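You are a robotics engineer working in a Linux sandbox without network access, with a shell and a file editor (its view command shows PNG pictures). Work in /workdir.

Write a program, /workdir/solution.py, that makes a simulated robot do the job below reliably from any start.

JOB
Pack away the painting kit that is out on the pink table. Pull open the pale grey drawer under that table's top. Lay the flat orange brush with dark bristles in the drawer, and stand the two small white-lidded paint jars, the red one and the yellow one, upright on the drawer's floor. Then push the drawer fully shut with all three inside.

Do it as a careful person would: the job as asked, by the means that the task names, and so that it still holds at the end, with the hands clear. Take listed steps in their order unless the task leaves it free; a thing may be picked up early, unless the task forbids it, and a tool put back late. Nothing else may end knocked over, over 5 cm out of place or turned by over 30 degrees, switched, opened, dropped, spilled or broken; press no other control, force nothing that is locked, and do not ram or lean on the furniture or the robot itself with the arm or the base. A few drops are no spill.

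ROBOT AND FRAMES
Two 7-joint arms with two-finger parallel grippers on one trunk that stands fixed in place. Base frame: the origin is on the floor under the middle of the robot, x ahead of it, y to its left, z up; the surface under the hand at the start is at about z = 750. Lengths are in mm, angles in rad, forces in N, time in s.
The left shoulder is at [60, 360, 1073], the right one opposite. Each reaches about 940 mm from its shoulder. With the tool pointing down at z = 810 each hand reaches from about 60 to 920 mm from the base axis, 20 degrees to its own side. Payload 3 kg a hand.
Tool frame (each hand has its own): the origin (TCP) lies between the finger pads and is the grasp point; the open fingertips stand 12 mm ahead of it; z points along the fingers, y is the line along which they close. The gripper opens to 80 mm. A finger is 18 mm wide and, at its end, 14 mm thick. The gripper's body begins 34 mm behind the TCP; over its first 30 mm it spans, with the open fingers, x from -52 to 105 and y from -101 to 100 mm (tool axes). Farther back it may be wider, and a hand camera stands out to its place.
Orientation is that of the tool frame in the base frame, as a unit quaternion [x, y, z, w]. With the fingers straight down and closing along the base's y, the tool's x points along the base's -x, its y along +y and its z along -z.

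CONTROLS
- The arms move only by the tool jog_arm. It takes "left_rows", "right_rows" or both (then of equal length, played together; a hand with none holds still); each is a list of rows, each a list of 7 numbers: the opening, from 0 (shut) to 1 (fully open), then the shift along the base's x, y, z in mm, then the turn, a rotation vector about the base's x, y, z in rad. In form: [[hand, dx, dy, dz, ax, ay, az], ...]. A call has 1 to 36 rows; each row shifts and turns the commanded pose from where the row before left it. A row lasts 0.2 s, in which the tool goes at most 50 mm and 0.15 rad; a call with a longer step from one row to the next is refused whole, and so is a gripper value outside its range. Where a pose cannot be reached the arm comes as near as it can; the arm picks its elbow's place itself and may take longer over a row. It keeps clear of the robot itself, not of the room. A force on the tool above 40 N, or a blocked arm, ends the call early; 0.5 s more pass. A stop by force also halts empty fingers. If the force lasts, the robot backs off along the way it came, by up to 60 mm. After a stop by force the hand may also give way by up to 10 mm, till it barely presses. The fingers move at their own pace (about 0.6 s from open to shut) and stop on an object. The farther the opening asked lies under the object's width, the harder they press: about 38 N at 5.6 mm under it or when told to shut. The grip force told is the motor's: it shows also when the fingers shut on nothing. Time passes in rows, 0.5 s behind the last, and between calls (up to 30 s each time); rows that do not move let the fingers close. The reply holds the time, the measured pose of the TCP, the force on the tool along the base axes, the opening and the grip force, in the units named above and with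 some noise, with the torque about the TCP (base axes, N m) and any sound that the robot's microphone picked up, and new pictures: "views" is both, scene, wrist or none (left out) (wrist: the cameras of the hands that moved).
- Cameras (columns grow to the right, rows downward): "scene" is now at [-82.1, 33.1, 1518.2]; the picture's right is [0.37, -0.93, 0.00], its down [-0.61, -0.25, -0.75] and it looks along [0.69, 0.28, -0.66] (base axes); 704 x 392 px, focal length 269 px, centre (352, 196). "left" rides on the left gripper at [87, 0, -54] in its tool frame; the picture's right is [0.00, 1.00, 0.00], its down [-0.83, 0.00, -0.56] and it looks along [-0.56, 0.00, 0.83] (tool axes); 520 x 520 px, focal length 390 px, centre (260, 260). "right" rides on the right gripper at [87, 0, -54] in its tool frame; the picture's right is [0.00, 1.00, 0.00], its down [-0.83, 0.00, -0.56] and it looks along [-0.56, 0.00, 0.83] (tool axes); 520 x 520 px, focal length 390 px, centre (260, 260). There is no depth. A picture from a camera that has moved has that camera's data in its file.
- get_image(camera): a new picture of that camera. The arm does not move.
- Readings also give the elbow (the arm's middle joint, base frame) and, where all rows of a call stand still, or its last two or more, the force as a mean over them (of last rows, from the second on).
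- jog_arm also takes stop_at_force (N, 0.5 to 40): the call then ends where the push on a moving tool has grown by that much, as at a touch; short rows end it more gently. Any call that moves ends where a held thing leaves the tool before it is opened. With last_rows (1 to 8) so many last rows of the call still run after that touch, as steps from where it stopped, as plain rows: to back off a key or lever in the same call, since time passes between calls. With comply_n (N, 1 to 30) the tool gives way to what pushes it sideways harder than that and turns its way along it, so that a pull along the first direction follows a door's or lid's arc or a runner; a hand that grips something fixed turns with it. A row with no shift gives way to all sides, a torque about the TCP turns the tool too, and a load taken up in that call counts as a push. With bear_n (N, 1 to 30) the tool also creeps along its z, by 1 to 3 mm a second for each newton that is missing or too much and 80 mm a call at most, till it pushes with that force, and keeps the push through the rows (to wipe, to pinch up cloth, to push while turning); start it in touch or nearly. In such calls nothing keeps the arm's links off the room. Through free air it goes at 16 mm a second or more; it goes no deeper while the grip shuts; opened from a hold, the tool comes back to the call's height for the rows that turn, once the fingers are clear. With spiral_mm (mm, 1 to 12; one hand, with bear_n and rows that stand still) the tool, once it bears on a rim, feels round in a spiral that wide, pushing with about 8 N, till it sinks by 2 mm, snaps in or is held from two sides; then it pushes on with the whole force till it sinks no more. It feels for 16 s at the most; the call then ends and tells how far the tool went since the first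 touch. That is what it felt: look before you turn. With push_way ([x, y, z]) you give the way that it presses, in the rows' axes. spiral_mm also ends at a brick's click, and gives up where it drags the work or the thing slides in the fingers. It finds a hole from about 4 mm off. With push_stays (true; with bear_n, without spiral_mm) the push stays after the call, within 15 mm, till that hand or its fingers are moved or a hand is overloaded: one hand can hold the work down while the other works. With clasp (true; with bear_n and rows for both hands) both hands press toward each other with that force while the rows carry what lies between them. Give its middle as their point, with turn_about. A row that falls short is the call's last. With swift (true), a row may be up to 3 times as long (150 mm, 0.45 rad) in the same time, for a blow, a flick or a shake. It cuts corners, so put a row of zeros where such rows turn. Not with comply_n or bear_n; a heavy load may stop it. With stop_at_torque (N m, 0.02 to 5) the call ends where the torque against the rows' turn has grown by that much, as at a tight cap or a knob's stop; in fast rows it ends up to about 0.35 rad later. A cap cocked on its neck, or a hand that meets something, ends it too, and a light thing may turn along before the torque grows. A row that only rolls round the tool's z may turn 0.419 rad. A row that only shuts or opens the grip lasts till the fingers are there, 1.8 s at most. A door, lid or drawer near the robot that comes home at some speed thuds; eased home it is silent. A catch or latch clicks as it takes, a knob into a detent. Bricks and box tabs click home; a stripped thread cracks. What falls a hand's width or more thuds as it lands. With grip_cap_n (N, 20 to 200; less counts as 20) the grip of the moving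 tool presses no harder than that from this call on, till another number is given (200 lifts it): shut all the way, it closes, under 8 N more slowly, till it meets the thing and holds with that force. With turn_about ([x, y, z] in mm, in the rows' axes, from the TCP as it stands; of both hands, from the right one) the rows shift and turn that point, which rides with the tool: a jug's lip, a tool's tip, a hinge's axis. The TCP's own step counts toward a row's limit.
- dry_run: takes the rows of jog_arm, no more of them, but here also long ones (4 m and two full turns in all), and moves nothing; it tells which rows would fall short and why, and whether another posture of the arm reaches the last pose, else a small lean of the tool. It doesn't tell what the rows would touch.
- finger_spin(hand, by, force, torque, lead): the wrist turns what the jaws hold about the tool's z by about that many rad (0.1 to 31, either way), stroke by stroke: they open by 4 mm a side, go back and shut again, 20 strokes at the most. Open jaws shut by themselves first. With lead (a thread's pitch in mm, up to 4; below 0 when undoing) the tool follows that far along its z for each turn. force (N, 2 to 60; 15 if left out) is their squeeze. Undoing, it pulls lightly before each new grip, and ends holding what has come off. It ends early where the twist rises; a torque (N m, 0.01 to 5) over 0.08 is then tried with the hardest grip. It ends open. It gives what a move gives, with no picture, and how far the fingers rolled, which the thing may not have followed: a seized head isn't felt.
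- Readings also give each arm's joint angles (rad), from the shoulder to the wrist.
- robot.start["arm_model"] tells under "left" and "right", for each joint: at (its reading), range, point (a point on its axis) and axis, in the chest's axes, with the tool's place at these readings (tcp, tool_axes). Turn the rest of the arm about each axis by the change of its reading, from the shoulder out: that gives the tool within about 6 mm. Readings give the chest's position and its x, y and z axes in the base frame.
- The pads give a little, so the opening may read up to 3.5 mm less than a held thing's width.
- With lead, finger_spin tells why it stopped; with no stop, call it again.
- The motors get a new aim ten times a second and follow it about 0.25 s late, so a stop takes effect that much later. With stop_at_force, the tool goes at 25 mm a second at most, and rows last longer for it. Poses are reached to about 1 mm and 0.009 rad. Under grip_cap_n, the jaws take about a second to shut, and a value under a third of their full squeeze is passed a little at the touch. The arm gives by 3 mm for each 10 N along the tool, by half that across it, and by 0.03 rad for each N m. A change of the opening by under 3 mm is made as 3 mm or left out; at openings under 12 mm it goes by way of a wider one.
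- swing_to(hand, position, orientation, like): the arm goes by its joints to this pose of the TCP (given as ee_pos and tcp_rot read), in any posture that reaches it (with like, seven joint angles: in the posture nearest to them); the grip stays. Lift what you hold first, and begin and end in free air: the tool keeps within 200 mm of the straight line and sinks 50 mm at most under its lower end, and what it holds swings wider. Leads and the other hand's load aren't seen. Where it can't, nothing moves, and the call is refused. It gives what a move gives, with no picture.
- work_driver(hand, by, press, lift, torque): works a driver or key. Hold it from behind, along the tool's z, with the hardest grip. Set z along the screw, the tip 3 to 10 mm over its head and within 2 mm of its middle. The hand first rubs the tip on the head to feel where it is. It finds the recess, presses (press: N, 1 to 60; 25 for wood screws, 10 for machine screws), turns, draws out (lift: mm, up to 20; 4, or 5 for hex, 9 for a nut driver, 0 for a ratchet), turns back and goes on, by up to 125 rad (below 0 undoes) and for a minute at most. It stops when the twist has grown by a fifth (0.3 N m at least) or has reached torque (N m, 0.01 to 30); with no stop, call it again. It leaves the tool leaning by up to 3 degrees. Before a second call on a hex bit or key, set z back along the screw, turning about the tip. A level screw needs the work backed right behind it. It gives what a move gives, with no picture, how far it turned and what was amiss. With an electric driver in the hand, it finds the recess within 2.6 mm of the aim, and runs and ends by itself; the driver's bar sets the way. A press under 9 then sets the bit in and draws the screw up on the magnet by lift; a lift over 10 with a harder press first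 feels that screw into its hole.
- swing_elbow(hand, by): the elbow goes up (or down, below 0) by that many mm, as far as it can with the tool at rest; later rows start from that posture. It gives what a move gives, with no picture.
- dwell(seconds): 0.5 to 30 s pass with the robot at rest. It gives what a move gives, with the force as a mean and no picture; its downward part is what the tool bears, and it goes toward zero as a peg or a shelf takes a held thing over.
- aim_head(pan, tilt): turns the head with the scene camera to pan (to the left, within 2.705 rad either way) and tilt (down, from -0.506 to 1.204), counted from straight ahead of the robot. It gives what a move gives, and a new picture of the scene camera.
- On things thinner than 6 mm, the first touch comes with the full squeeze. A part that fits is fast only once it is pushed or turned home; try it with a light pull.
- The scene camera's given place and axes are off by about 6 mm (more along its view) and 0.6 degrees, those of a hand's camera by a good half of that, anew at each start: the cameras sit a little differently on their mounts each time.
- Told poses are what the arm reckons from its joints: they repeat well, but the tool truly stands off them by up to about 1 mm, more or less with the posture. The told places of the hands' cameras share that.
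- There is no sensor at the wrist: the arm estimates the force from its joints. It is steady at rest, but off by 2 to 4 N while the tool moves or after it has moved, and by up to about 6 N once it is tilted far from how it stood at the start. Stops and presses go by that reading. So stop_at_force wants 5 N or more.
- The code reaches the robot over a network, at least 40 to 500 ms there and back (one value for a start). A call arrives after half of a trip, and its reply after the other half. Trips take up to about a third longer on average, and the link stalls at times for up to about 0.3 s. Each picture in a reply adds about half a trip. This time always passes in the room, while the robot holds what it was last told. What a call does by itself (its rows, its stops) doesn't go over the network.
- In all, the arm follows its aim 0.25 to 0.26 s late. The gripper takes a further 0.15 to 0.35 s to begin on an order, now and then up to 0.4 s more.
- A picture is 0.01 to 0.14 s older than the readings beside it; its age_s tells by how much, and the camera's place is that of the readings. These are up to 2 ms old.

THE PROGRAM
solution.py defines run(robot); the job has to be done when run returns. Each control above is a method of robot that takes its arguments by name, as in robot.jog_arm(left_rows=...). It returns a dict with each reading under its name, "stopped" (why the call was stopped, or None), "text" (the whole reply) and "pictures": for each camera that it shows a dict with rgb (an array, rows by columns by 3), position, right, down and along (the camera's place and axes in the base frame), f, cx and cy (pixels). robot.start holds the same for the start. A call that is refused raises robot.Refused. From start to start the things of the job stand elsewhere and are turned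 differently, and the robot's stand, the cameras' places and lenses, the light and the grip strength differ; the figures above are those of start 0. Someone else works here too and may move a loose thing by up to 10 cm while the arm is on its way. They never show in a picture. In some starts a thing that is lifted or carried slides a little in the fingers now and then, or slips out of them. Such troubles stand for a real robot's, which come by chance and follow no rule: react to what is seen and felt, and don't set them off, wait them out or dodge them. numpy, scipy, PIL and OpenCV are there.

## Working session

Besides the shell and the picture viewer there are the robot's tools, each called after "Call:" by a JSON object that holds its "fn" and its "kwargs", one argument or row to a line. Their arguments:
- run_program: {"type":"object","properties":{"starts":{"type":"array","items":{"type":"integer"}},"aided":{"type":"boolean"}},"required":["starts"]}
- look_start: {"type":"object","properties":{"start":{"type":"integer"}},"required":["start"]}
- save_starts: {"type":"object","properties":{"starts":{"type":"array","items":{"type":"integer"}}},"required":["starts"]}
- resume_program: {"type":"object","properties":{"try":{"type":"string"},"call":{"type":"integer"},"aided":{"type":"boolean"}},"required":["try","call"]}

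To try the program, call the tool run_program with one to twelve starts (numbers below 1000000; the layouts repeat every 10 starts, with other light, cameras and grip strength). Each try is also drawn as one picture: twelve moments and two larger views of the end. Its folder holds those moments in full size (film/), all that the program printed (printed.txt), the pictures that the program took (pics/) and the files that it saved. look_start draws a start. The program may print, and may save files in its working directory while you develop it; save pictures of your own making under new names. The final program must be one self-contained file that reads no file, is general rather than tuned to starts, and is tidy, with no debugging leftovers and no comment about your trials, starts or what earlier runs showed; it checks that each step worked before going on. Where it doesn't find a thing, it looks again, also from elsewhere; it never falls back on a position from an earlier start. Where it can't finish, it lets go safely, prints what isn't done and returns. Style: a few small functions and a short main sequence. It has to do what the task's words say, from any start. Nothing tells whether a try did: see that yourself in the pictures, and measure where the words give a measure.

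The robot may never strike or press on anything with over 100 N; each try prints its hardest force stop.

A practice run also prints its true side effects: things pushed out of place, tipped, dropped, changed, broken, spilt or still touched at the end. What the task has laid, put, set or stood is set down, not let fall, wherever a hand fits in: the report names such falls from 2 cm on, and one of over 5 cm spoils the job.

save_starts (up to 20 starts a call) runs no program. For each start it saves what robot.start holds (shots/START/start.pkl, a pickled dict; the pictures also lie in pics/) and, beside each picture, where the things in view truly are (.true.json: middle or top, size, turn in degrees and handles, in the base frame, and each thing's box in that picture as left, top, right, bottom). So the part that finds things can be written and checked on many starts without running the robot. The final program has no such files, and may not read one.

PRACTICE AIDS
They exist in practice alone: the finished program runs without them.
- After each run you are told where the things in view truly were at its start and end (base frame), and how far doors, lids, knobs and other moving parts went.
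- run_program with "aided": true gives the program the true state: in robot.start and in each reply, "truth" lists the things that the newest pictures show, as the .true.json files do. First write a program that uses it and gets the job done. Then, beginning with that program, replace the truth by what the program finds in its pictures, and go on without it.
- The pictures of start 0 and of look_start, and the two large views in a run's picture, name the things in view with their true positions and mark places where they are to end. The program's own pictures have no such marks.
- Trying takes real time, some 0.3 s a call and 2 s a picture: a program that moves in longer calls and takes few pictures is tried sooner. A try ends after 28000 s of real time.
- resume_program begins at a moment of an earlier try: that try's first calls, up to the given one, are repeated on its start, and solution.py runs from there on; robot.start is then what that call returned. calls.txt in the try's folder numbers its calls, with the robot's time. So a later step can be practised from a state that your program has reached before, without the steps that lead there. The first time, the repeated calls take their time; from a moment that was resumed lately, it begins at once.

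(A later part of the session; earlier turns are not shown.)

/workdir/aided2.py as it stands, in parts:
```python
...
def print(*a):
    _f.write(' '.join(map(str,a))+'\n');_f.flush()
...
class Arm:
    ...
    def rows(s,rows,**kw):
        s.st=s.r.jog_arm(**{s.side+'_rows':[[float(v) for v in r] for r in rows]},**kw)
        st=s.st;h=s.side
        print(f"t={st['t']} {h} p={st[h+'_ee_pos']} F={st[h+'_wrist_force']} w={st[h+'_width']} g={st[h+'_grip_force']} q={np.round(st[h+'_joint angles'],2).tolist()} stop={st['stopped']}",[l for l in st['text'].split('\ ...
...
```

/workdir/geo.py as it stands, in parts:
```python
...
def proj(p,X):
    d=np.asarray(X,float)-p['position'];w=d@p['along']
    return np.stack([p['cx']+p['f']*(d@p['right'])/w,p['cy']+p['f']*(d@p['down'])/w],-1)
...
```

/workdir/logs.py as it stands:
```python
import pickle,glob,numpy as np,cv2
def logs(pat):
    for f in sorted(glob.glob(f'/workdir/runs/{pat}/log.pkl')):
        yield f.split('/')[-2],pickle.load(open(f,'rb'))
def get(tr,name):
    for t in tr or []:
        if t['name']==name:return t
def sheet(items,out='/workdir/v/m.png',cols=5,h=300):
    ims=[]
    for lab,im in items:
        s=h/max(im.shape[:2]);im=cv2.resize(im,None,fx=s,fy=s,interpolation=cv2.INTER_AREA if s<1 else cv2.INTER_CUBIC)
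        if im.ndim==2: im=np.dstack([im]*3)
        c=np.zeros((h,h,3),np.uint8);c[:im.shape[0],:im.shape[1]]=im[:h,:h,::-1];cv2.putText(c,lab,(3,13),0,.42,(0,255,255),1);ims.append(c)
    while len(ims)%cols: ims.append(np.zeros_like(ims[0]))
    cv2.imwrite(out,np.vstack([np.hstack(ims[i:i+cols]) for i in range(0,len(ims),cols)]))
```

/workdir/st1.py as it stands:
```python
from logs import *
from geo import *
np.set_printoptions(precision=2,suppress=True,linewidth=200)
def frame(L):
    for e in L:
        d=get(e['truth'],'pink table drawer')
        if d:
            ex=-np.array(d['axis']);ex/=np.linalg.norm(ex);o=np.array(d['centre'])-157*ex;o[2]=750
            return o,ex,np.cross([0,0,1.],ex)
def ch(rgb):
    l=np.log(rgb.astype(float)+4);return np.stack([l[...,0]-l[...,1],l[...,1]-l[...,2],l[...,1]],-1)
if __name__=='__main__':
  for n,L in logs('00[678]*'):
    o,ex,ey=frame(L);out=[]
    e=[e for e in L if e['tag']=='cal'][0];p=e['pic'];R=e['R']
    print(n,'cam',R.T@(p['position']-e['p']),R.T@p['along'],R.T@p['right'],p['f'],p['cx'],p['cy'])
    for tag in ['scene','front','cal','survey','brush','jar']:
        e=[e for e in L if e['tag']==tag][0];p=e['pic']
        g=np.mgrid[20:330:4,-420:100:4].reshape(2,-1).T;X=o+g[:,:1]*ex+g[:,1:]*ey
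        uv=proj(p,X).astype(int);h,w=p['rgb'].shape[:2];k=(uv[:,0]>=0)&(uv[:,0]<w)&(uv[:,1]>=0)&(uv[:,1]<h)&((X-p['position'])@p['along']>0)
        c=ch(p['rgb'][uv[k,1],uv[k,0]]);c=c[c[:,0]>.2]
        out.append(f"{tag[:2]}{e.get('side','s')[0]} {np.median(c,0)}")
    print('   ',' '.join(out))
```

View /workdir/v/m.png

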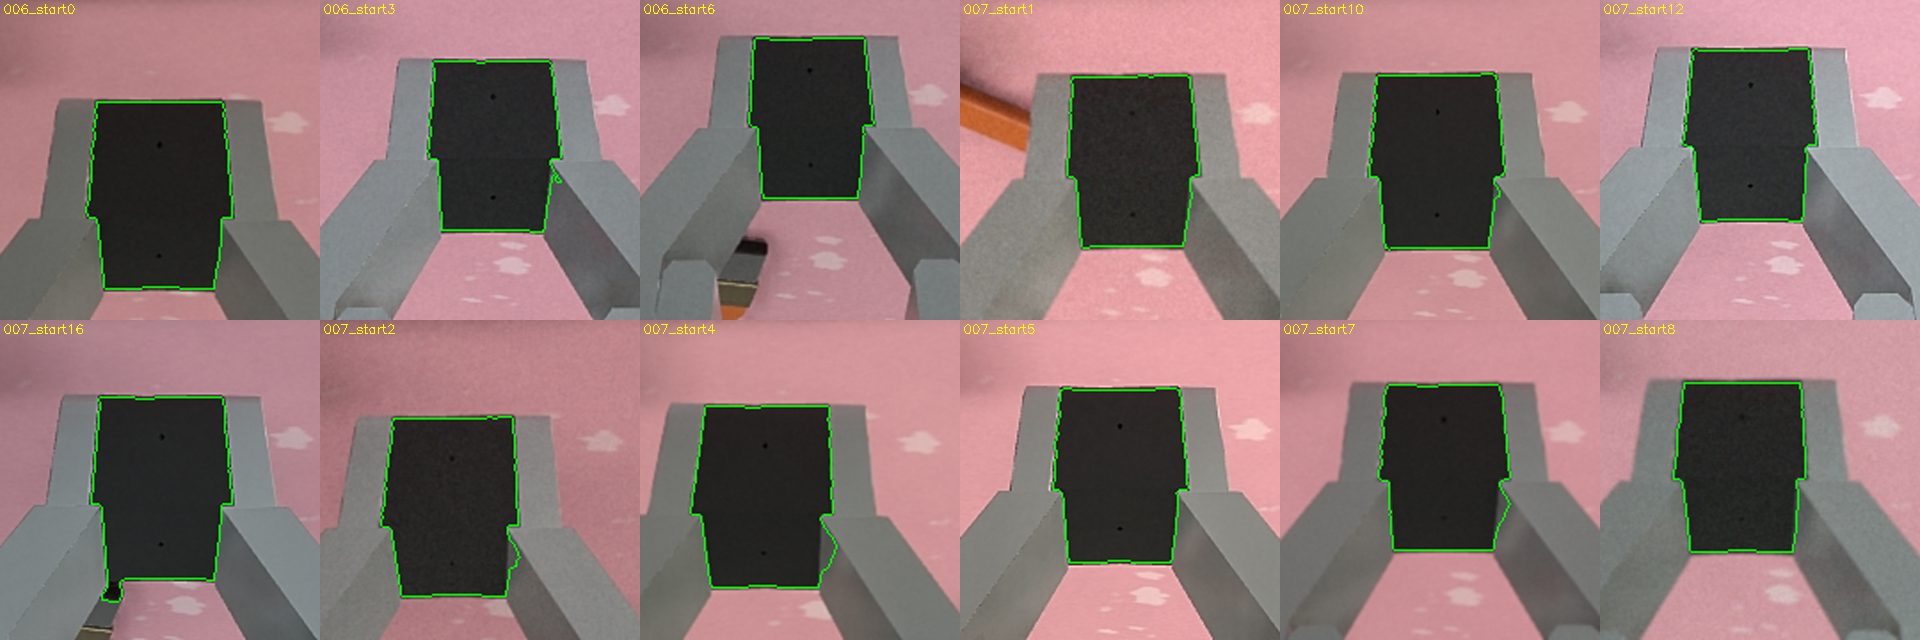

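```bash
cd /workdir && cat > st6.py <<'E'
from logs import *
from geo import *
from st1 import *
from scipy.optimize import least_squares
from scipy.spatial.transform import Rotation as Rot
def tints(p):
    l=np.log(cv2.GaussianBlur(p['rgb'].astype(np.float32),(0,0),.8)+4);return np.dstack([l[...,0]-l[...,1],l[...,1]-l[...,2],l[...,1]])
# lid top outline points (far half) in pixels
def lidpts(p,c,r,z):
    T=tints(p);a=np.linspace(0,2*np.pi,48,endpoint=False);d=(c-p['position'])[:2];a0=np.arctan2(d[1],d[0]);out=[]
    for t in a0+np.linspace(-1.7,1.7,25):
        rr=np.arange(6,34,.2);X=np.c_[c[0]+rr*np.cos(t),c[1]+rr*np.sin(t),np.full(len(rr),z)];uv=(proj(p,X)-.5).astype(np.float32)
        if uv.min()<2 or uv.max()>517:return None
        s=cv2.remap(T,uv[None,:,0],uv[None,:,1],cv2.INTER_LINEAR)[0]
        if s[:,2].min()<4.0:return None
        bg=np.median(s[-20:,0]);k=np.nonzero(s[:,0]<bg/2)[0]
        if bg<.2 or len(k)==0 or k[-1]>len(rr)-10:return None
        out.append(uv[k[-1]]+.5)
    return np.array(out)
def padfeat(p):
    g=cv2.GaussianBlur(p['rgb'].astype(np.float32),(0,0),.7).max(-1)
    roi=g[330:,180:340];lo=np.percentile(roi,8);hi=np.percentile(roi,60)
    m=np.zeros(g.shape,np.uint8);m[330:,180:340]=roi<lo+.4*(hi-lo)
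    k,lab,st,c=cv2.connectedComponentsWithStats(m);i=1+st[1:,4].argmax();m=lab==i;u=int(c[i][0])
    cols=m[:,u-15:u+15];top=np.mean(cols.argmax(0));h=np.median(cols.sum(0));rows=m[int(top)+5:int(top)+45]
    return np.nonzero(rows)[1].mean()+.5,top,top+h,rows.sum(1).mean()
D=[];seen=set()
for n,L in logs('00[678]*'):
    obs=[]
    for e in L:
        if e.get('side')!='right' or e['tag'] not in('survey','jar','jar_stood','brush'):continue
        for i,nm in enumerate(('red paint jar','yellow paint jar')):
            j=get(e['truth'],nm)
            if not j or j['centre'][2]<750 or j['tilt']>3:continue
            c=np.array(j['centre']);pts=lidpts(e['pic'],c,0,j['foot_top_z'][1])
            if pts is not None:obs.append((e,i,c,j['foot_top_z'][1],pts))
    D.append((n,obs,padfeat([e for e in L if e['tag']=='cal'][0]['pic'])));print(n,len(obs),np.array(D[-1][2]),set((o[1],o[3]) for o in obs))
def res(x):
    out=[]
    for k,(n,obs,pf) in enumerate(D):
        t=x[8+6*k:11+6*k];w=x[11+6*k:14+6*k];Rw=Rot.from_rotvec(w/1000).as_matrix()
        for e,i,c,z,pts in obs:
            p=e['pic'];A=np.array([p['right'],p['down'],p['along']]).T;eye=p['position']+A@t
            r=np.c_[(pts-260)/p['f'],np.ones(len(pts))]@(A@Rw).T;X=eye+r*((z+x[2+i]-eye[2])/r[:,2:])
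            out+=list((np.linalg.norm(X[:,:2]-c[:2],axis=1)-x[i])/2)
        for v,P in((pf[1],x[4:6]),(pf[2],x[6:8])):
            d=Rw.T@(np.array([0,P[0],P[1]])-t);out.append((260+390.1*d[1]/d[2]-v)*2)
        out.append((260+390.1*d[0]/d[2]-pf[0])*2)
        out+=list(w/4*.5)+list(t/[3.5,3.5,6]*.5)
    return np.array(out)
x0=np.r_[18,20,0,0,28,99,52,94,np.zeros(6*len(D))]
s=least_squares(res,x0,loss='soft_l1');x=s.x
print('radii',x[:2],'dz',x[2:4],'pad top/bottom (down,along)',x[4:8],'rms',np.sqrt(np.mean(s.fun**2)))
print(x[8:].reshape(-1,6));print(x[8:].reshape(-1,6).mean(0),x[8:].reshape(-1,6).std(0))
al=np.array([-.5627,.8267]);dn=np.array([-.8267,-.5627])
for P in(x[4:6],x[6:8]):print(np.array([87,-54])+P[0]*dn+P[1]*al)
E
python3 st6.py
```

```text
006_start0 5 [260.09 397.   503.    77.28] {(0, 787.0), (1, 787.0)}
006_start3 5 [267.67 374.   471.    71.42] {(0, 787.0), (1, 787.0)}
006_start6 3 [265.84 361.   452.    68.08] {(0, 787.0), (1, 787.0)}
007_start1 5 [267.05 382.37 479.37  71.62] {(0, 787.0), (1, 787.0)}
007_start10 5 [258.25 381.63 479.63  72.7 ] {(0, 787.0), (1, 787.0)}
007_start12 4 [254.74 367.1  465.1   71.55] {(0, 787.0), (1, 787.0)}
007_start16 3 [261.01 383.   486.    75.12] {(0, 787.0), (1, 787.0)}
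007_start2 4 [244.2  394.87 494.87  72.62] {(0, 787.0), (1, 787.0)}
007_start4 3 [240.36 388.1  491.1   74.75] {(0, 787.0)}
007_start5 5 [260.19 378.2  477.2   72.47] {(0, 787.0), (1, 787.0)}
007_start7 5 [262.3  376.07 470.07  70.1 ] {(0, 787.0), (1, 787.0)}
007_start8 5 [249.43 374.37 471.37  71.78] {(0, 787.0), (1, 787.0)}
007_start9 8 [263.32 372.13 464.13  68.12] {(0, 787.0), (1, 787.0)}
008_start0 5 [260.09 397.   503.    77.28] {(0, 787.0), (1, 787.0)}
008_start6 4 [265.82 361.   452.    68.12] {(0, 787.0), (1, 787.0)}
008_start8 5 [249.6  374.37 471.37  71.45] {(0, 787.0), (1, 787.0)}
radii [16.71 18.8 ] dz [2.77 2.86] pad top/bottom (down,along) [29.6  97.06 51.83 92.9 ] rms 0.2415183359932117
[[-0.33 -3.06  6.12 -7.    1.96 -2.58]
 [-2.7   0.88 -1.49  0.76  5.81 -5.6 ]
 [-1.79  2.89 -7.26  2.8   4.84  3.36]
 [-1.51 -1.73 -1.56 -3.52  0.04  3.45]
 [ 0.52 -0.61 -0.46  1.35  1.24  3.55]
 [ 1.54  3.26 -0.05  2.52 -0.32  4.99]
 [-0.58 -0.12  1.67  7.07  0.51 -5.58]
 [ 4.64 -4.    1.06 -4.03 -8.96  1.75]
 [ 4.52 -0.69  3.13  5.62 -2.68 -3.94]
 [-0.31  0.17  0.15 -0.28  1.26 -2.3 ]
 [-1.29 -0.39 -4.57  2.13  5.82 -3.34]
 [ 2.35  1.22 -1.65  5.13  0.87 -2.13]
 [-1.17  1.15 -5.97  8.54  2.19 -2.07]
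 [-0.25 -2.98  6.26 -6.97  1.23 -2.44]
 [-1.8   2.52 -8.04  2.68  5.74  5.98]
 [ 2.27  1.41 -1.39  5.72  2.58  0.38]]
[ 0.26 -0.   -0.88  1.41  1.38 -0.41] [2.15 2.08 4.04 4.59 3.55 3.65]
[7.91 9.58]
[-8.12 -6.37]
```

```bash
cd /workdir
cat > core.py <<'E'
"""Pack the brush and the two paint jars into the drawer of the pink table.

Places are in the table's frame, in mm: the origin lies on the front edge of the top, above the
middle of the drawer; x runs into the table, y to the left and z up.
"""
from collections import namedtuple

import cv2
import numpy as np
from scipy.spatial.transform import Rotation

UP = np.array([0.0, 0.0, 1.0])
INWARD = np.array([1.0, 0.0, 0.0])

# The furniture. An area is (x from, x to, y from, y to).
TOP_HEIGHT, TOP_THICKNESS = 750, 20
HANDLE, RIM, FLOOR = -38, -32, -87
DRAWER_WIDTH, DRAWER_TRAVEL = 195, 210
AREAS = {0: (-30, 400, -900, 150), FLOOR: (-200, 10, -97, 97)}
CLUTTER = 335

# The hand: the corners of the shut pads in the tool's frame, and the reach with fingers down.
PAD_TIP, PAD_HEEL = np.array([8.0, 0.0, 9.6]), np.array([-8.0, 0.0, -6.4])
REACH = 785

# A colour is a range of tints: log(red / green), log(green / blue), log(green).
TABLE_TINT = np.float32([0.32, -0.04, 0])
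PINK = (0.17, -0.22, 3.9), (0.5, 0.14, 6)
WHITE = (-0.16, -0.1, 4.3), (0.16, 0.2, 6)
ORANGE = (0.47, 0.3, 3), (1.3, 2, 6)
RED = (0.54, -0.3, 2.5), (2, 0.3, 6)
YELLOW = (0.1, 0.45, 3), (0.46, 2, 6)

Thing = namedtuple("Thing", "name colour width lid_radius")
BRUSH = Thing("the orange brush", ORANGE, 12, None)
KIT = BRUSH, Thing("the red jar", RED, 32, 16.8), Thing("the yellow jar", YELLOW, 36, 18.8)
JAR_HEIGHT, JAR_GRIP = 40, 21.5

# Where a thing is: the spot under its grip, and the way to its head or lid if it lies.
Pose = namedtuple("Pose", "at way")


class Setback(Exception):
    """A step did not go as planned."""


def heading(angle):
    return np.stack([np.cos(angle), np.sin(angle), np.zeros_like(angle)], axis=-1)


def bearing(vector):
    return np.arctan2(vector[1], vector[0])


def wrap(angle, about, period=2 * np.pi):
    return about + (angle - about + period / 2) % period - period / 2


def lean(way, by):
    """The tilt that swings the fingers from straight down toward a way."""
    return np.cross(heading(way), UP) * by


def attitude(yaw, tilt):
    """The tool's orientation; without tilt the fingers point down and the camera faces the yaw."""
    return Rotation.from_rotvec(tilt) * Rotation.from_rotvec(UP * yaw) * Rotation.from_quat([0, 1, 0, 0])


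def grid(area, z, step=1.0):
    x, y = np.mgrid[area[0]:area[1] + step / 2:step, area[2]:area[3] + step / 2:step]
    return np.dstack([x, y, np.full_like(x, z)])


def shows(tints, colour):
    return np.all((tints > colour[0]) & (tints < colour[1]), axis=-1)


def blobs(mask, smallest, speck=5):
    """The patches of a mask without its specks, the largest first."""
    mask = cv2.morphologyEx(np.uint8(mask), cv2.MORPH_OPEN, np.ones((speck, speck), np.uint8))
    _, labels, stats, _ = cv2.connectedComponentsWithStats(mask)
    sizes = stats[1:, cv2.CC_STAT_AREA]
    return [labels == i + 1 for i in np.argsort(-sizes) if sizes[i] >= smallest]


class Frame:
    """The table's frame in the robot's base frame."""

    def __init__(self):
        self.origin, self.turn = UP * TOP_HEIGHT, Rotation.identity()

    def local(self, point):
        return self.turn.inv().apply(point - self.origin)

    def move(self, to, yaw=0.0):
        self.origin = self.origin + self.turn.apply(to)
        self.turn = self.turn * Rotation.from_rotvec(UP * yaw)


class View:
    """A picture as tints, with its camera in the table's frame."""

    def __init__(self, picture, frame):
        self.eye = frame.local(np.array(picture["position"], float))
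        self.axes = frame.turn.inv().apply([picture[axis] for axis in ("right", "down", "along")])
        self.f, self.centre = picture["f"], np.array([picture["cx"], picture["cy"]]) - 0.5
        r, g, b = cv2.split(np.log(cv2.GaussianBlur(np.float32(picture["rgb"]), (0, 0), 0.8) + 4))
        self.tints = cv2.merge([r - g, g - b, g])

    def rays(self, pixels):
        return np.c_[(pixels - self.centre) / self.f, np.ones(len(pixels))] @ self.axes

    def onto(self, rays, z):
        return self.eye + rays * (z - self.eye[2]) / rays[..., 2:]

    def at(self, points):
        """The tints at a two-dimensional array of points; black outside the picture."""
        seen = (points - self.eye) @ self.axes.T
        pixels = self.centre + self.f * seen[..., :2] / np.maximum(seen[..., 2:], 1)
        return cv2.remap(self.tints, np.float32(pixels.clip(-9, 9999)), None, cv2.INTER_LINEAR)


def see_edge(view, slack):
    """The left end of the pink top's front edge as far as it shows, and the table's yaw."""
    top = np.uint8(sum(blobs(shows(view.tints, PINK), 1500), np.zeros(view.tints.shape[:2])))
    rows, columns = np.nonzero(top - cv2.erode(top, None))
    rays = view.rays(np.c_[columns, rows])
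    outline = view.onto(rays[rays[:, 2] < -0.3], -TOP_THICKNESS)
    if len(outline) < 100:
        return None
    yaws = bearing(view.axes[2]) + np.linspace(-1.3, 1.3, 521)
    depths = (outline - view.eye) @ heading(yaws).T
    nearest = np.percentile(depths, 2, axis=0)
    on_edge = (abs(depths - nearest) < slack) & (nearest > 0)
    best = on_edge.sum(axis=0).argmax()
    edge = outline[on_edge[:, best]]
    if len(edge) < 80:
        return None
    middle = edge.mean(axis=0)
    yaw = wrap(bearing(np.linalg.svd(edge - middle, full_matrices=False)[2][0]) + np.pi / 2, yaws[best], np.pi)
    left = heading(yaw + np.pi / 2)
    return (middle + left * ((edge - middle) @ left).max()) * [1, 1, 0], yaw


def see_pads(view):
    """The rays to the tip and the heel of the shut finger pads."""
    shade = np.exp(view.tints[330:, 180:340, 2])
    dark, light = np.percentile(shade, [8, 60])
    for pads in blobs(shade < dark + 0.45 * (light - dark), 4000)[:1]:
        middle = int(np.nonzero(pads)[1].mean())
        strip = pads[:, max(middle - 15, 0):middle + 15]
        tip, height = np.median(strip.argmax(axis=0)), np.median(strip.sum(axis=0))
        columns = np.nonzero(pads[int(tip) + 5:int(tip) + 45])[1]
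        if 0.69 < len(columns) / 40 / height < 0.78:
            return view.rays(np.array([[columns.mean(), tip], [columns.mean(), tip + height]]) + [180, 329.5])
    return None


def see_handle(view, x, y):
    """The middle of the drawer's handle, a pale bar somewhere near x and y."""
    points = grid((x - 50, x + 50, y - 200, y + 200), HANDLE)
    tints = view.at(points)
    light = cv2.blur(tints[..., 2], (5, 3))
    ridge = light - np.maximum(np.roll(light, 7, axis=0), np.roll(light, -7, axis=0))
    bar = cv2.blur(np.float32(ridge.clip(0, 0.4) * shows(tints, WHITE)), (151, 3), borderType=cv2.BORDER_CONSTANT)
    row = np.nonzero(bar.max(axis=1) >= 0.8 * bar.max())[0][0]
    bar[row + 6:] = 0
    return points[bar >= 0.9 * bar.max()].mean(axis=0) if bar.max() > 0.15 else None


def see_rims(view):
    """The y of the middle between the side walls of the open drawer."""
    points = grid((-170, -90, -120, 120), RIM)
    steps = np.gradient(np.median(view.at(points)[..., 2], axis=0))
    fit = cv2.blur(steps[:-DRAWER_WIDTH] - steps[DRAWER_WIDTH:], (1, 3))
    return points[0, fit.argmax(), 1] + DRAWER_WIDTH / 2


def see_brush(view, level):
    """The brush by its orange handle, which widens toward the bristles."""
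    points = grid(AREAS[level], level + 5)
    for blob in blobs(shows(view.at(points), ORANGE), 600):
        middle = points[blob].mean(axis=0)
        axis = np.linalg.svd(points[blob] - middle, full_matrices=False)[2][0]
        along = (points[blob] - middle) @ axis
        axis = axis if -along.min() > along.max() else -axis
        at = middle + axis * (58 - abs(along).max()) - UP * 5
        if 82 < np.ptp(along) < 105 and (at[0] > 0) == (level == 0):
            return Pose(at, bearing(axis))
    return None


def see_lid(view, jar, near, search=12):
    """A jar that stands near a spot, by the round top of its white lid."""
    centres = near + grid((-search, search) * 2, JAR_HEIGHT, 0.5).reshape(-1, 1, 3)
    ring = heading(np.linspace(0, 2 * np.pi, 36, endpoint=False))
    inner, outer = (view.at(centres + ring * (jar.lid_radius + off)) for off in (-1.5, 1.5))
    contrast = np.linalg.norm(inner - outer, axis=-1)
    score = (contrast / (contrast + 0.08) * shows(inner, WHITE)).mean(axis=1)
    return Pose(centres[score.argmax(), 0] - UP * JAR_HEIGHT, None) if score.max() > LID_SCORE else None
LID_SCORE = 0.4


def see_lying(view, body):
    """The way from the middle of a lying jar's paint to its white lid."""
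    ways = np.linspace(-np.pi, np.pi, 72, endpoint=False)
    along, across, _ = grid((18, 26, -12, 12), 0, 2).reshape(-1, 3, 1).T[0]
    tints = view.at(body + heading(ways)[:, None] * along[:, None] + heading(ways + np.pi / 2)[:, None] * across[:, None])
    white = shows(tints, WHITE)
    best = (white * np.exp(tints[..., 2])).mean(axis=1).argmax()
    return ways[best] if white[best].mean() > 0.6 else None


def see_jar(view, jar, level):
    """A jar by its paint, with its lid on top or else beside it."""
    points = grid(AREAS[level], level + 14)
    patches = [points[blob].mean(axis=0) for blob in blobs(shows(view.at(points), jar.colour), 200)]
    for paint in patches:
        pose = see_lid(view, jar, paint + heading(bearing(paint - view.eye)) * 13 - UP * 14)
        if pose:
            return pose
    for paint in patches:
        body = view.onto(paint - view.eye, level + 27)
        way = see_lying(view, body)
        if way is not None and body[0] < CLUTTER:
            return Pose(body + heading(way) * 4 - UP * 27, way)
    return None


def see(view, thing):
    """A thing on the table or in the open drawer."""
    poses = (see_brush(view, level) if thing is BRUSH else see_jar(view, thing, level) for level in AREAS)
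    return next(filter(None, poses), None)
E
cat > ev1.py <<'E'
import sys,time
from logs import *
from st1 import frame
import core as C
from core import *
np.set_printoptions(precision=1,suppress=True,linewidth=200)
def mkframe(L):
    o,ex,ey=frame(L);F=Frame();F.move(o-UP*750,bearing(ex));return F
def cal(e,F):
    v=View(e['pic'],F);rays=see_pads(v)
    if rays is None:return None
    R=F.turn.inv()*Rotation.from_matrix(e['R']);rays=R.inv().apply(rays)
    d=np.linalg.lstsq((rays*[[1],[-1]]).T,PAD_TIP-PAD_HEEL,rcond=None)[0]
    eye=PAD_TIP-rays[0]*d[0]
    cast=(np.median(v.tints[shows(v.tints,PINK)],0)-TABLE_TINT)*[1,1,0]
    return eye-[87,0,-54],np.float32(cast)
def view(e,F,c):
    v=View(e['pic'],F)
    if e.get('side')=='right':
        v.eye=v.eye+(F.turn.inv()*Rotation.from_matrix(e['R'])).apply(c[0]);v.tints-=c[1]
    return v
if __name__=='__main__':
  for n,L in logs('00[678]*'):
    F=mkframe(L);E=lambda t:[e for e in L if e['tag']==t]
    c=cal(E('cal')[0],F)
    s=n[-9:]+' cal %s'%(c[0] if c else None)
    if not c:print(s);continue
    for t,sl in(('scene',6),('front',2),('cal',2)):
        r=see_edge(view(E(t)[0],F,c),sl);s+=f' {t} '+(f'{r[0][:2]} {np.degrees(r[1]):.1f}' if r else 'None')
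    for t,x in(('front',0),('cal',0),('open',-210),('packed',-210),('shut',0)):
        if E(t):
            r=see_handle(view(E(t)[0],F,c),x,0);s+=f' {t[0]}{r if r is None else r[:2]}'
    s+=' rim %.1f'%see_rims(view(E('open')[0],F,c))
    print(s)
E
python3 ev1.py
```

```text
06_start0 cal [-1.   0.   5.8] scene [ -0.3 163.9] 0.5 front [  4.3 168.2] -0.5 cal [ 3.3 96.1] -0.4 f[1.1 6.7] c[0.5 6.3] o[-208.4    6.2] p[-208.3    6.3] s[1.9 6.6] rim -0.5
06_start3 cal [ 0.2 -2.2 -1.9] scene [  4.4 167. ] 0.1 front [  6.4 166.5] -0.4 cal [  4.2 101.3] -0.4 f[3.6 4.1] c[1.9 4.9] o[-208.    1.] p[-207.5   -1.3] s[3.2 6.2] rim -2.5
06_start6 cal [ 1.9 -1.5 -7.4] scene [ 13.  175.3] -0.0 front [  5.6 166.7] 0.3 cal [  4.5 101.2] 0.0 f[4.6 7. ] c[2.6 5.7] o[-206.2    4.8] rim -3.5
07_start1 cal [ 2.3 -1.8 -0.7] scene [ -5.7 171.7] 0.2 front [  3.4 167.5] 0.1 cal [ 2.6 96.1] 0.1 f[1.9 6.4] c[1. 6.] o[-209.     4.6] p[-207.     4.3] s[2.1 7.6] rim -1.5
7_start10 cal [0.4 0.6 0.3] scene [ -3.8 170.3] 0.5 front [  4.3 166.1] 0.2 cal [ 3.1 99.1] 0.1 f[3.2 7.6] c[1.4 6.5] o[-207.3    5.1] p[-205.6    5.2] s[3.  7.2] rim -2.5
7_start12 cal [-2.2  1.2 -2. ] scene [ -6.7 169.4] -0.0 front [  5.7 167.8] 0.1 cal [  4.2 101.3] 0.1 f[4.5 9. ] c[2.6 6.2] o[-206.     6.2] p[-205.9    6.2] s[4.4 9.8] rim -2.5
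7_start16 cal [-2.1 -0.2  2.8] scene [  4.2 182.2] -0.8 front [  9.  169.8] -0.7 cal [ 5.2 97.1] -0.6 f[5.4 7.8] c[2.5 7.3] o[-206.8    6.8] p[-206.9    7.1] s[4.5 7.8] rim -0.5
07_start2 cal [1.2 3.9 3.5] scene [ -5.2 154.3] 0.4 front [  4.1 168.3] 0.4 cal [ 3.6 99.3] 0.4 f[ 3.2 12.2] c[2.5 6.9] o[-206.9    7.1] p[-207.     6.8] s[ 3.5 11.5] rim -1.5
07_start4 cal [-0.8  4.8  3.7] scene [ -4.2 164.2] 0.3 front [  7.3 169.7] -0.4 cal [  4.  100.9] -0.3 f[4.4 6.6] c[1.8 7.1] o[-205.9    5.7] p[-206.1    6.2] s[4.5 7.3] rim -0.5
07_start5 cal [-0.4 -0.1 -0.2] scene [-14.9 152.4] 0.9 front [  6.6 167.5] -0.2 cal [ 4.6 97.9] -0.2 f[4.5 6. ] c[2.5 6. ] o[-206.8    4.4] p[-206.5    4.1] s[3.7 7.7] rim -2.5
07_start7 cal [ 3.2 -0.5 -3.4] scene [  0.3 150.3] 0.1 front [  5.3 166.6] -0.2 cal [  3.4 100.6] -0.3 f[2.8 6. ] c[1.1 5.6] o[-207.7    4.5] p[-207.5    4.5] s[3.3 5. ] rim -2.5
07_start8 cal [ 0.4  2.5 -1.4] scene [-18.6 115.7] -0.0 front [  5.4 166.4] -0.1 cal [  3.5 101.7] -0.1 f[3.5 5.5] c[1.5 6. ] o[-206.9    5.7] rim -1.5
07_start9 cal [ 4.  -0.6 -5. ] scene [  2.8 165.8] -0.1 front [  4.9 167.9] 0.2 cal [  3.5 101.7] 0.0 f[3.6 7.2] c[2. 6.] o[-207.     5.3] p[-206.1    5.3] s[4.7 5.8] rim -2.5
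08_start0 cal [-1.   0.1  6. ] scene [  0.6 165.2] 0.5 front [  4.4 167.8] -0.5 cal [ 3.1 94.3] -0.4 f[1.1 8. ] c[0.5 6. ] o[-208.7    6.1] p[-208.1    6.1] s[1.5 6.8] rim -1.5
08_start6 cal [ 2.  -1.6 -7.3] scene [ 13.9 173.8] -0.1 front [  5.4 166.3] 0.2 cal [  4.3 101.2] 0.0 f[4.3 7.8] c[2.5 5.2] o[-206.5    5. ] p[-206.4    5. ] s[4.5 6.8] rim -3.5
08_start8 cal [ 0.4  2.6 -1.5] scene [-18.  169.2] -0.0 front [  6.3 168. ] -0.2 cal [  3.9 102.3] -0.2 f[4.3 6.3] c[1.5 6. ] o[-207.3    5.5] p[-207.     5.3] s[3.6 7.3] rim -1.5
```

```bash
cd /workdir && cat > ev2.py <<'E'
from ev1 import *
import collections,time
names={'orange flat brush':KIT[0],'red paint jar':KIT[1],'yellow paint jar':KIT[2]}
S=collections.defaultdict(list);T0=time.time();N=0
for n,L in logs('00[678]*'):
    F=mkframe(L);c=cal([e for e in L if e['tag']=='cal'][0],F);tr={}
    for k,e in enumerate(L):
        for t in e['truth'] or []:tr[t['name']]=t
        if e.get('side')!='right' or e['tag'] not in('survey','brush','jar','brush_laid','jar_stood','packed','refind','open'):continue
        v=view(e,F,c)
        for nm,th in names.items():
            t=tr[nm];p=F.local(np.array(t['centre']));vis=get(e['truth'],nm) is not None
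            if th is BRUSH:w=np.radians(t['yaw'])-F.turn.as_rotvec()[2];p=p-10*heading(w)
            r=see(v,th);N+=1
            key=(e['tag'],nm[:3],'T' if p[2]>0 else 'D')
            if r is None:S[key].append(None if vis else 'x');continue
            err=(r.at-p)[:2]
            if np.linalg.norm(err)>6 or (th is not BRUSH and (r.way is None)!=(t['tilt']<20)):print('BAD',n,k,key,r,p,t['tilt'],vis)
            S[key].append(np.r_[err,np.degrees(wrap(r.way-w,0)) if th is BRUSH else 0])
print((time.time()-T0)/N)
for k in sorted(S):
    a=np.array([x for x in S[k] if isinstance(x,np.ndarray)])
    if len(a) or any(x is None for x in S[k]):print(k,'found',len(a),'missed',sum(x is None for x in S[k]),*((a.mean(0),a.std(0),abs(a).max(0)) if len(a) else ()))
E
python3 ev2.py
```

```text
BAD 006_start0 4 ('open', 'ora', 'T') Pose(at=array([ 148.3, -118.7,    0. ]), way=np.float64(-1.1059331551057177)) [ 155.5 -118.1    3. ] 0 True
BAD 006_start0 5 ('survey', 'red', 'T') Pose(at=array([ 232.1, -244.8,    0. ]), way=np.float64(-0.2617993877991496)) [ 260. -257.   18.] 0 True
BAD 006_start0 6 ('survey', 'yel', 'T') Pose(at=array([ -32.6, -348.3,    0. ]), way=np.float64(-3.141592653589793)) [ 240. -107.   18.] 0 True
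BAD 006_start3 6 ('survey', 'yel', 'T') Pose(at=array([ 250.7, -119.4,    0. ]), way=None) [ 240. -107.   18.] 0 True
BAD 007_start10 19 ('jar', 'yel', 'T') Pose(at=array([ 211. , -132.2,    0. ]), way=np.float64(0.34906585039886595)) [ 240. -107.   18.] 0 True
BAD 007_start16 6 ('survey', 'red', 'T') Pose(at=array([ 266.2, -256.7,    0. ]), way=None) [ 259.5 -256.7   18. ] 0 True
BAD 007_start16 6 ('survey', 'yel', 'T') Pose(at=array([ 224.7, -125.5,    0. ]), way=np.float64(-0.43633231299858233)) [ 239.7 -106.8   18. ] 0 True
BAD 007_start2 5 ('survey', 'red', 'T') Pose(at=array([ 257.7, -251.2,    0. ]), way=None) [ 260.2 -257.4   18. ] 0 True
BAD 007_start4 7 ('brush', 'yel', 'T') Pose(at=array([ 231.1, -408.1,    0. ]), way=np.float64(-1.0471975511965979)) [ 240. -107.   18.] 0 True
BAD 007_start4 13 ('jar', 'red', 'T') Pose(at=array([ 240.7, -387.7,    0. ]), way=np.float64(-2.9670597283903604)) [ 260. -257.   18.] 0 True
BAD 007_start4 19 ('jar', 'yel', 'T') Pose(at=array([ 224.2, -134.6,    0. ]), way=np.float64(0.08726646259971638)) [ 240. -107.   18.] 0 True
BAD 007_start5 7 ('brush', 'red', 'T') Pose(at=array([ 235.2, -291.3,    0. ]), way=np.float64(2.879793265790644)) [ 260. -257.   18.] 0 True
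BAD 007_start7 19 ('jar', 'yel', 'T') Pose(at=array([ 228.6, -139.9,    0. ]), way=np.float64(-0.2617993877991496)) [ 240. -107.   18.] 0 True
BAD 007_start8 19 ('jar', 'yel', 'T') Pose(at=array([ 214.3, -127. ,    0. ]), way=np.float64(0.2617993877991496)) [ 240. -107.   18.] 0 True
BAD 007_start8 25 ('jar', 'red', 'T') Pose(at=array([ 130.7, -268.3,   -0. ]), way=np.float64(2.0943951023931957)) [ 137. -262.   17.] 87 True
BAD 008_start0 4 ('open', 'ora', 'T') Pose(at=array([ 147. , -118.3,    0. ]), way=np.float64(-1.1024117823366837)) [ 155.5 -118.1    3. ] 0 True
BAD 008_start6 6 ('survey', 'yel', 'T') Pose(at=array([ 244.2, -116.5,    0. ]), way=None) [ 240.4 -107.5   18. ] 0 True
BAD 008_start8 5 ('survey', 'red', 'T') Pose(at=array([ 238.4, -247. ,    0. ]), way=np.float64(-0.43633231299858233)) [ 260. -257.   18.] 0 True
BAD 008_start8 19 ('jar', 'yel', 'T') Pose(at=array([ 211.8, -129.4,   -0. ]), way=np.float64(0.34906585039886595)) [ 240. -107.   18.] 0 True
0.037308773464626736
('brush', 'ora', 'T') found 7 missed 3 [-0.4 -0.5  0.1] [1.3 0.8 0.4] [2.2 2.1 0.9]
('brush', 'red', 'T') found 1 missed 9 [-24.8 -34.3   0. ] [0. 0. 0.] [24.8 34.3  0. ]
('brush', 'yel', 'T') found 6 missed 4 [ -1.1 -49.5   0. ] [  3.6 112.5   0. ] [  8.9 301.1   0. ]
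('brush_laid', 'ora', 'D') found 10 missed 0 [0.8 0.3 0.3] [1.5 1.7 0.7] [2.5 3.  1.4]
('brush_laid', 'red', 'T') found 0 missed 10
('brush_laid', 'yel', 'T') found 0 missed 10
('jar', 'ora', 'D') found 0 missed 35
('jar', 'red', 'D') found 0 missed 6
('jar', 'red', 'T') found 3 missed 26 [ -7.2 -44.5   0. ] [ 9.6 61.1  0. ] [ 19.3 130.7   0. ]
('jar', 'yel', 'T') found 6 missed 29 [-18.2 -21.1   0. ] [10.6 10.8  0. ] [29.  32.9  0. ]
('jar_stood', 'ora', 'D') found 19 missed 12 [-0.1 -0.1  0. ] [1.9 1.6 0.6] [3.5 2.6 1.3]
('jar_stood', 'red', 'D') found 0 missed 20
('jar_stood', 'red', 'T') found 0 missed 11
('jar_stood', 'yel', 'D') found 0 missed 5
('jar_stood', 'yel', 'T') found 0 missed 26
('open', 'ora', 'T') found 5 missed 11 [-3.7 -0.6  0.2] [4.1 0.6 0.5] [8.5 1.7 1. ]
('open', 'red', 'T') found 0 missed 15
('open', 'yel', 'T') found 0 missed 16
('packed', 'ora', 'D') found 14 missed 0 [ 0.4 -0.1 -0.2] [2.1 1.9 0.6] [3.7 2.8 1.2]
('packed', 'red', 'D') found 0 missed 14
('packed', 'yel', 'D') found 0 missed 14
('refind', 'ora', 'D') found 0 missed 2
('refind', 'red', 'T') found 2 missed 0 [ 1.2 -2.7  0. ] [3.7 0.9 0. ] [4.9 3.5 0. ]
('refind', 'yel', 'T') found 2 missed 0 [1. 1. 0.] [0.  0.4 0. ] [1.1 1.5 0. ]
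('survey', 'ora', 'T') found 22 missed 10 [-0.4 -0.9 -0. ] [1.8 1.9 0.5] [3.5 3.5 1.1]
('survey', 'red', 'T') found 21 missed 11 [-2.2  1.2  0. ] [7.9 3.7 0. ] [27.9 12.2  0. ]
('survey', 'yel', 'T') found 32 missed 0 [-8.2 -8.9  0. ] [47.7 42.   0. ] [272.6 241.3   0. ]
```

```bash
cd /workdir && cat > st7.py <<'E'
from ev1 import *
import geo
items=[]
def crop(e,F,p,r=45):
    P=e['pic'];c=F.origin+F.turn.apply(p);uv=geo.proj(P,c);d=(c-P['position'])@P['along'];r=int(r*P['f']/d)
    if 0<uv[0]<520 and 0<uv[1]<480 and r>0:return cv2.getRectSubPix(P['rgb'],(2*r,2*r),tuple(map(float,uv)))
for n,L in logs('00[67]*'):
    F=mkframe(L)
    for k,e in enumerate(L):
        if 'side' not in e:continue
        if n in('007_start4','007_start5','006_start0') and e['tag'] in('survey','brush','jar'):
            im=crop(e,F,[240,-397,12])
            if im is not None:items.append((n[-2:]+e['tag'],im))
        j=get(e['truth'],'red paint jar')
        if j and j['tilt']>45 and e['tag'] in('refind','jar'):
            im=crop(e,F,F.local(np.array(j['centre'])))
            if im is not None:items.append((n[-2:]+e['tag'],im))
sheet(items,cols=7,h=260)
E
python3 st7.py
```

```text
(no output)
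```

View /workdir/v/m.png

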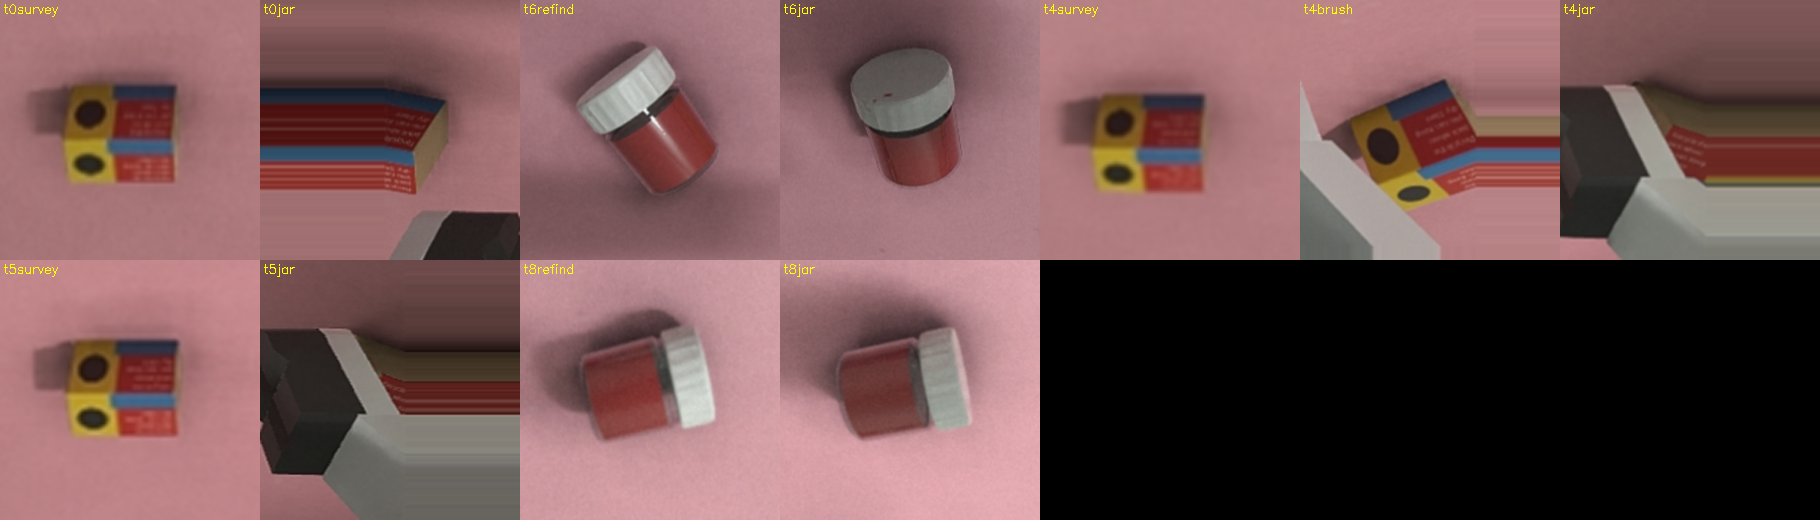

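```bash
cd /workdir && python3 - <<'E'
s=open('core.py').read()
s=s.replace("TOP_HEIGHT, TOP_THICKNESS = 750, 20\nHANDLE, RIM, FLOOR = -38, -32, -87","TOP_HEIGHT, TOP_THICKNESS = 750, 17\nHANDLE, RIM, FLOOR = -38, -32, -87")
s=s.replace("points = grid((x - 50, x + 50, y - 200, y + 200), HANDLE)","points = grid((x - 50, x + 50, y - 200, y + 200), HANDLE + 3)")
s=s.replace("""    return (middle + left * ((edge - middle) @ left).max()) * [1, 1, 0], yaw""","""    edge = outline[abs((outline - middle) @ heading(yaw)) < 3 * slack]
    return (middle + left * ((edge - middle) @ left).max()) * [1, 1, 0], yaw""")
a=s.index("def see_jar(");b=s.index("def see(view")
s=s[:a]+'''def see_jar(view, jar, level):
    """A jar by its paint, with its lid on top or else beside it."""
    points = grid(AREAS[level], level + 14)
    for blob in blobs(shows(view.at(points), jar.colour), 200):
        paint = points[blob].mean(axis=0)
        pose = see_lid(view, jar, paint + heading(bearing(paint - view.eye)) * 13 - UP * 14)
        if not pose and blob.sum() > 450 and paint[0] < CLUTTER:
            pose = see_lying(view, view.onto(paint - view.eye, level + 27))
        if pose and (pose.at[0] > 0) == (level == 0):
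            return pose
    return None


'''+s[b:]
s=s.replace('''    """The way from the middle of a lying jar's paint to its white lid."""''','''    """A jar that lies on its side, by the white lid next to its paint."""''')
s=s.replace("return ways[best] if white[best].mean() > 0.6 else None","return Pose(body + heading(ways[best]) * 6 - UP * 27, ways[best]) if white[best].mean() > 0.6 else None")
s=s.replace("grid((18, 26, -12, 12), 0, 2)","grid((19, 25, -12, 12), 0, 2)")
open('core.py','w').write(s)
s=open('ev1.py').read()
s=s.replace("v.tints-=c[1]","v.tints-=c[1];v.tints[350:]=0")
open('ev1.py','w').write(s)
s=open('ev2.py').read()
s=s.replace("if np.linalg.norm(err)>6 or","if t['tilt']>45:print('LYING',n,k,r,p,t)\n            if np.linalg.norm(err)>6 or")
open('ev2.py','w').write(s)
E
python3 ev2.py
```

```text
BAD 006_start6 7 ('brush', 'ora', 'T') Pose(at=array([268. , -35.7,   0. ]), way=np.float64(2.933211639781201)) [277.1 -37.4   3. ] 0 True
LYING 006_start6 19 Pose(at=array([  86., -207.,   -0.]), way=np.float64(-2.443460952792061)) [  83.5 -209.3   17. ] {'name': 'red paint jar', 'centre': [446.0, -477.0, 767.0], 'size': [32.0, 32.0, 37.0], 'yaw': -98.0, 'tilt': 85, 'foot_top_z': [745.0, 789.0]}
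LYING 007_start8 24 Pose(at=array([ 133.7, -263.7,    0. ]), way=np.float64(2.0071286397934784)) [ 137. -262.   17.] {'name': 'red paint jar', 'centre': [757.0, -125.0, 767.0], 'size': [32.0, 32.0, 37.0], 'yaw': -137.0, 'tilt': 87, 'foot_top_z': [746.0, 788.0]}
LYING 007_start8 25 Pose(at=array([ 131.1, -265.9,   -0. ]), way=np.float64(1.8325957145940457)) [ 137. -262.   17.] {'name': 'red paint jar', 'centre': [757.0, -125.0, 767.0], 'size': [32.0, 32.0, 37.0], 'yaw': -137.0, 'tilt': 87, 'foot_top_z': [746.0, 788.0]}
BAD 007_start8 25 ('jar', 'red', 'T') Pose(at=array([ 131.1, -265.9,   -0. ]), way=np.float64(1.8325957145940457)) [ 137. -262.   17.] 87 True
0.03349321100446913
('brush', 'ora', 'T') found 4 missed 6 [-2.8  0.2 -0.1] [4.5 1.1 0.1] [9.1 1.7 0.3]
('brush', 'red', 'T') found 0 missed 10
('brush', 'yel', 'T') found 3 missed 7 [1.  0.7 0. ] [0.1 0.4 0. ] [1.1 1.  0. ]
('brush_laid', 'ora', 'D') found 10 missed 0 [0.8 0.3 0.3] [1.5 1.7 0.7] [2.5 3.  1.4]
('brush_laid', 'red', 'T') found 0 missed 10
('brush_laid', 'yel', 'T') found 0 missed 10
('jar', 'ora', 'D') found 0 missed 35
('jar', 'red', 'D') found 0 missed 6
('jar', 'red', 'T') found 2 missed 27 [-1.7 -0.8  0. ] [4.2 3.1 0. ] [5.9 3.9 0. ]
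('jar', 'yel', 'T') found 0 missed 35
('jar_stood', 'ora', 'D') found 19 missed 12 [-0.1 -0.1  0. ] [1.9 1.6 0.6] [3.5 2.6 1.3]
('jar_stood', 'red', 'D') found 0 missed 20
('jar_stood', 'red', 'T') found 0 missed 11
('jar_stood', 'yel', 'D') found 0 missed 5
('jar_stood', 'yel', 'T') found 0 missed 26
('open', 'ora', 'T') found 0 missed 16
('open', 'red', 'T') found 0 missed 15
('open', 'yel', 'T') found 0 missed 16
('packed', 'ora', 'D') found 14 missed 0 [ 0.4 -0.1 -0.2] [2.1 1.9 0.6] [3.7 2.8 1.2]
('packed', 'red', 'D') found 0 missed 14
('packed', 'yel', 'D') found 0 missed 14
('refind', 'ora', 'D') found 0 missed 2
('refind', 'red', 'T') found 1 missed 1 [-3.3 -1.7  0. ] [0. 0. 0.] [3.3 1.7 0. ]
('refind', 'yel', 'T') found 0 missed 2
('survey', 'ora', 'T') found 19 missed 13 [-0.3 -0.9  0. ] [1.6 2.  0.6] [3.5 3.5 1.1]
('survey', 'red', 'T') found 0 missed 32
('survey', 'yel', 'T') found 0 missed 32
```

```bash
cd /workdir && cat > ev3.py <<'E'
from ev1 import *
import collections
names={'red paint jar':KIT[1],'yellow paint jar':KIT[2]}
S=collections.defaultdict(list);rng=np.random.default_rng(0)
def lid(view,jar,near,search=12):
    centres = near + grid((-search, search) * 2, JAR_HEIGHT, 0.5).reshape(-1, 1, 3)
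    ring = heading(np.linspace(0, 2 * np.pi, 36, endpoint=False))
    inner, outer = (view.at(centres + ring * (jar.lid_radius + off)) for off in (-1.5, 1.5))
    contrast = np.linalg.norm(inner - outer, axis=-1)
    score = (contrast / (contrast + 0.08) * shows(inner, WHITE)).mean(axis=1)
    return centres[score.argmax(),0],score.max()
for n,L in logs('00[678]*'):
    F=mkframe(L);c=cal([e for e in L if e['tag']=='cal'][0],F);tr={}
    for k,e in enumerate(L):
        if e.get('side')!='right':continue
        v=view(e,F,c)
        if e['tag'] in('open','brush_laid'):
            for x in(-150,-110,-72):
                for y in(-36,0,36):S[('neg',e['tag'])].append([0,0,lid(v,KIT[1],np.array([x,y,-87.]))[1]])
        if e['tag'] not in('jar','jar_stood','packed','refind'):continue
        for nm,th in names.items():
            t=get(e['truth'],nm)
            if not t:continue
            p=F.local(np.array(t['centre']));lv=0 if p[2]>0 else -87;p[2]=lv
            if (v.at((p+grid((-22,22,-22,22),40,22)))[...,2]==0).any():continue
            q,s=lid(v,th,p+np.r_[rng.uniform(-6,6,2),0])
            S[(e['tag'],nm[:3],lv,t['tilt']>45)].append(np.r_[(q-p)[:2],s])
            if t['tilt']<45:
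                for w in(0,1.57,3.14,4.7):
                    for d in(18,26,34):S[('off',d,lv)].append([0,0,lid(v,th,p+heading(w)*d)[1]])
np.set_printoptions(precision=2)
for k in sorted(S,key=str):
    a=np.array(S[k]);print(k,len(a),'mean',a.mean(0),'sd',a.std(0),'min',a.min(0),'max',a.max(0))
E
python3 ev3.py
```

```text
('jar', 'red', 0, False) 15 mean [0.08 0.1  0.8 ] sd [0.62 0.51 0.01] min [-0.74 -1.    0.78] max [2.02 0.97 0.82]
('jar', 'red', 0, True) 2 mean [-14.84  -5.86   0.31] sd [2.82 5.15 0.05] min [-17.66 -11.01   0.26] max [-12.01  -0.72   0.36]
('jar', 'yel', 0, False) 5 mean [0.33 0.37 0.81] sd [0.96 0.82 0.01] min [-0.9  -0.45  0.8 ] max [1.46 1.56 0.81]
('jar_stood', 'red', -87, False) 19 mean [0.15 0.48 0.7 ] sd [0.88 0.66 0.07] min [-1.51 -0.63  0.59] max [1.35 1.43 0.86]
('jar_stood', 'yel', -87, False) 5 mean [0.24 0.64 0.73] sd [0.57 0.97 0.03] min [-0.5  -0.57  0.67] max [1.23 1.88 0.75]
('neg', 'brush_laid') 90 mean [0.  0.  0.4] sd [0.   0.   0.06] min [0.   0.   0.24] max [0.   0.   0.53]
('neg', 'open') 144 mean [0.   0.   0.27] sd [0.   0.   0.07] min [0.   0.   0.16] max [0.   0.   0.41]
('off', 18, -87) 208 mean [0.   0.   0.47] sd [0.   0.   0.07] min [0.   0.   0.26] max [0.   0.   0.64]
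('off', 18, 0) 80 mean [0.   0.   0.29] sd [0.   0.   0.07] min [0.   0.   0.18] max [0.   0.   0.54]
('off', 26, -87) 208 mean [0.   0.   0.46] sd [0.   0.   0.09] min [0.   0.   0.23] max [0.   0.   0.66]
('off', 26, 0) 80 mean [0.   0.   0.15] sd [0.   0.   0.03] min [0.   0.   0.09] max [0.   0.   0.24]
('off', 34, -87) 208 mean [0.   0.   0.48] sd [0.   0.   0.08] min [0.  0.  0.3] max [0.   0.   0.66]
('off', 34, 0) 80 mean [0.  0.  0.1] sd [0.   0.   0.02] min [0.   0.   0.06] max [0.   0.   0.14]
('packed', 'red', -87, False) 14 mean [0.44 0.48 0.81] sd [0.97 0.88 0.03] min [-1.34 -1.21  0.77] max [1.79 1.77 0.85]
('packed', 'yel', -87, False) 14 mean [-0.12  0.56  0.77] sd [1.03 0.73 0.07] min [-2.01 -0.75  0.66] max [1.53 2.06 0.85]
('refind', 'red', 0, True) 2 mean [-9.55  1.37  0.3 ] sd [0.36 1.7  0.01] min [-9.9  -0.33  0.29] max [-9.19  3.07  0.31]
```

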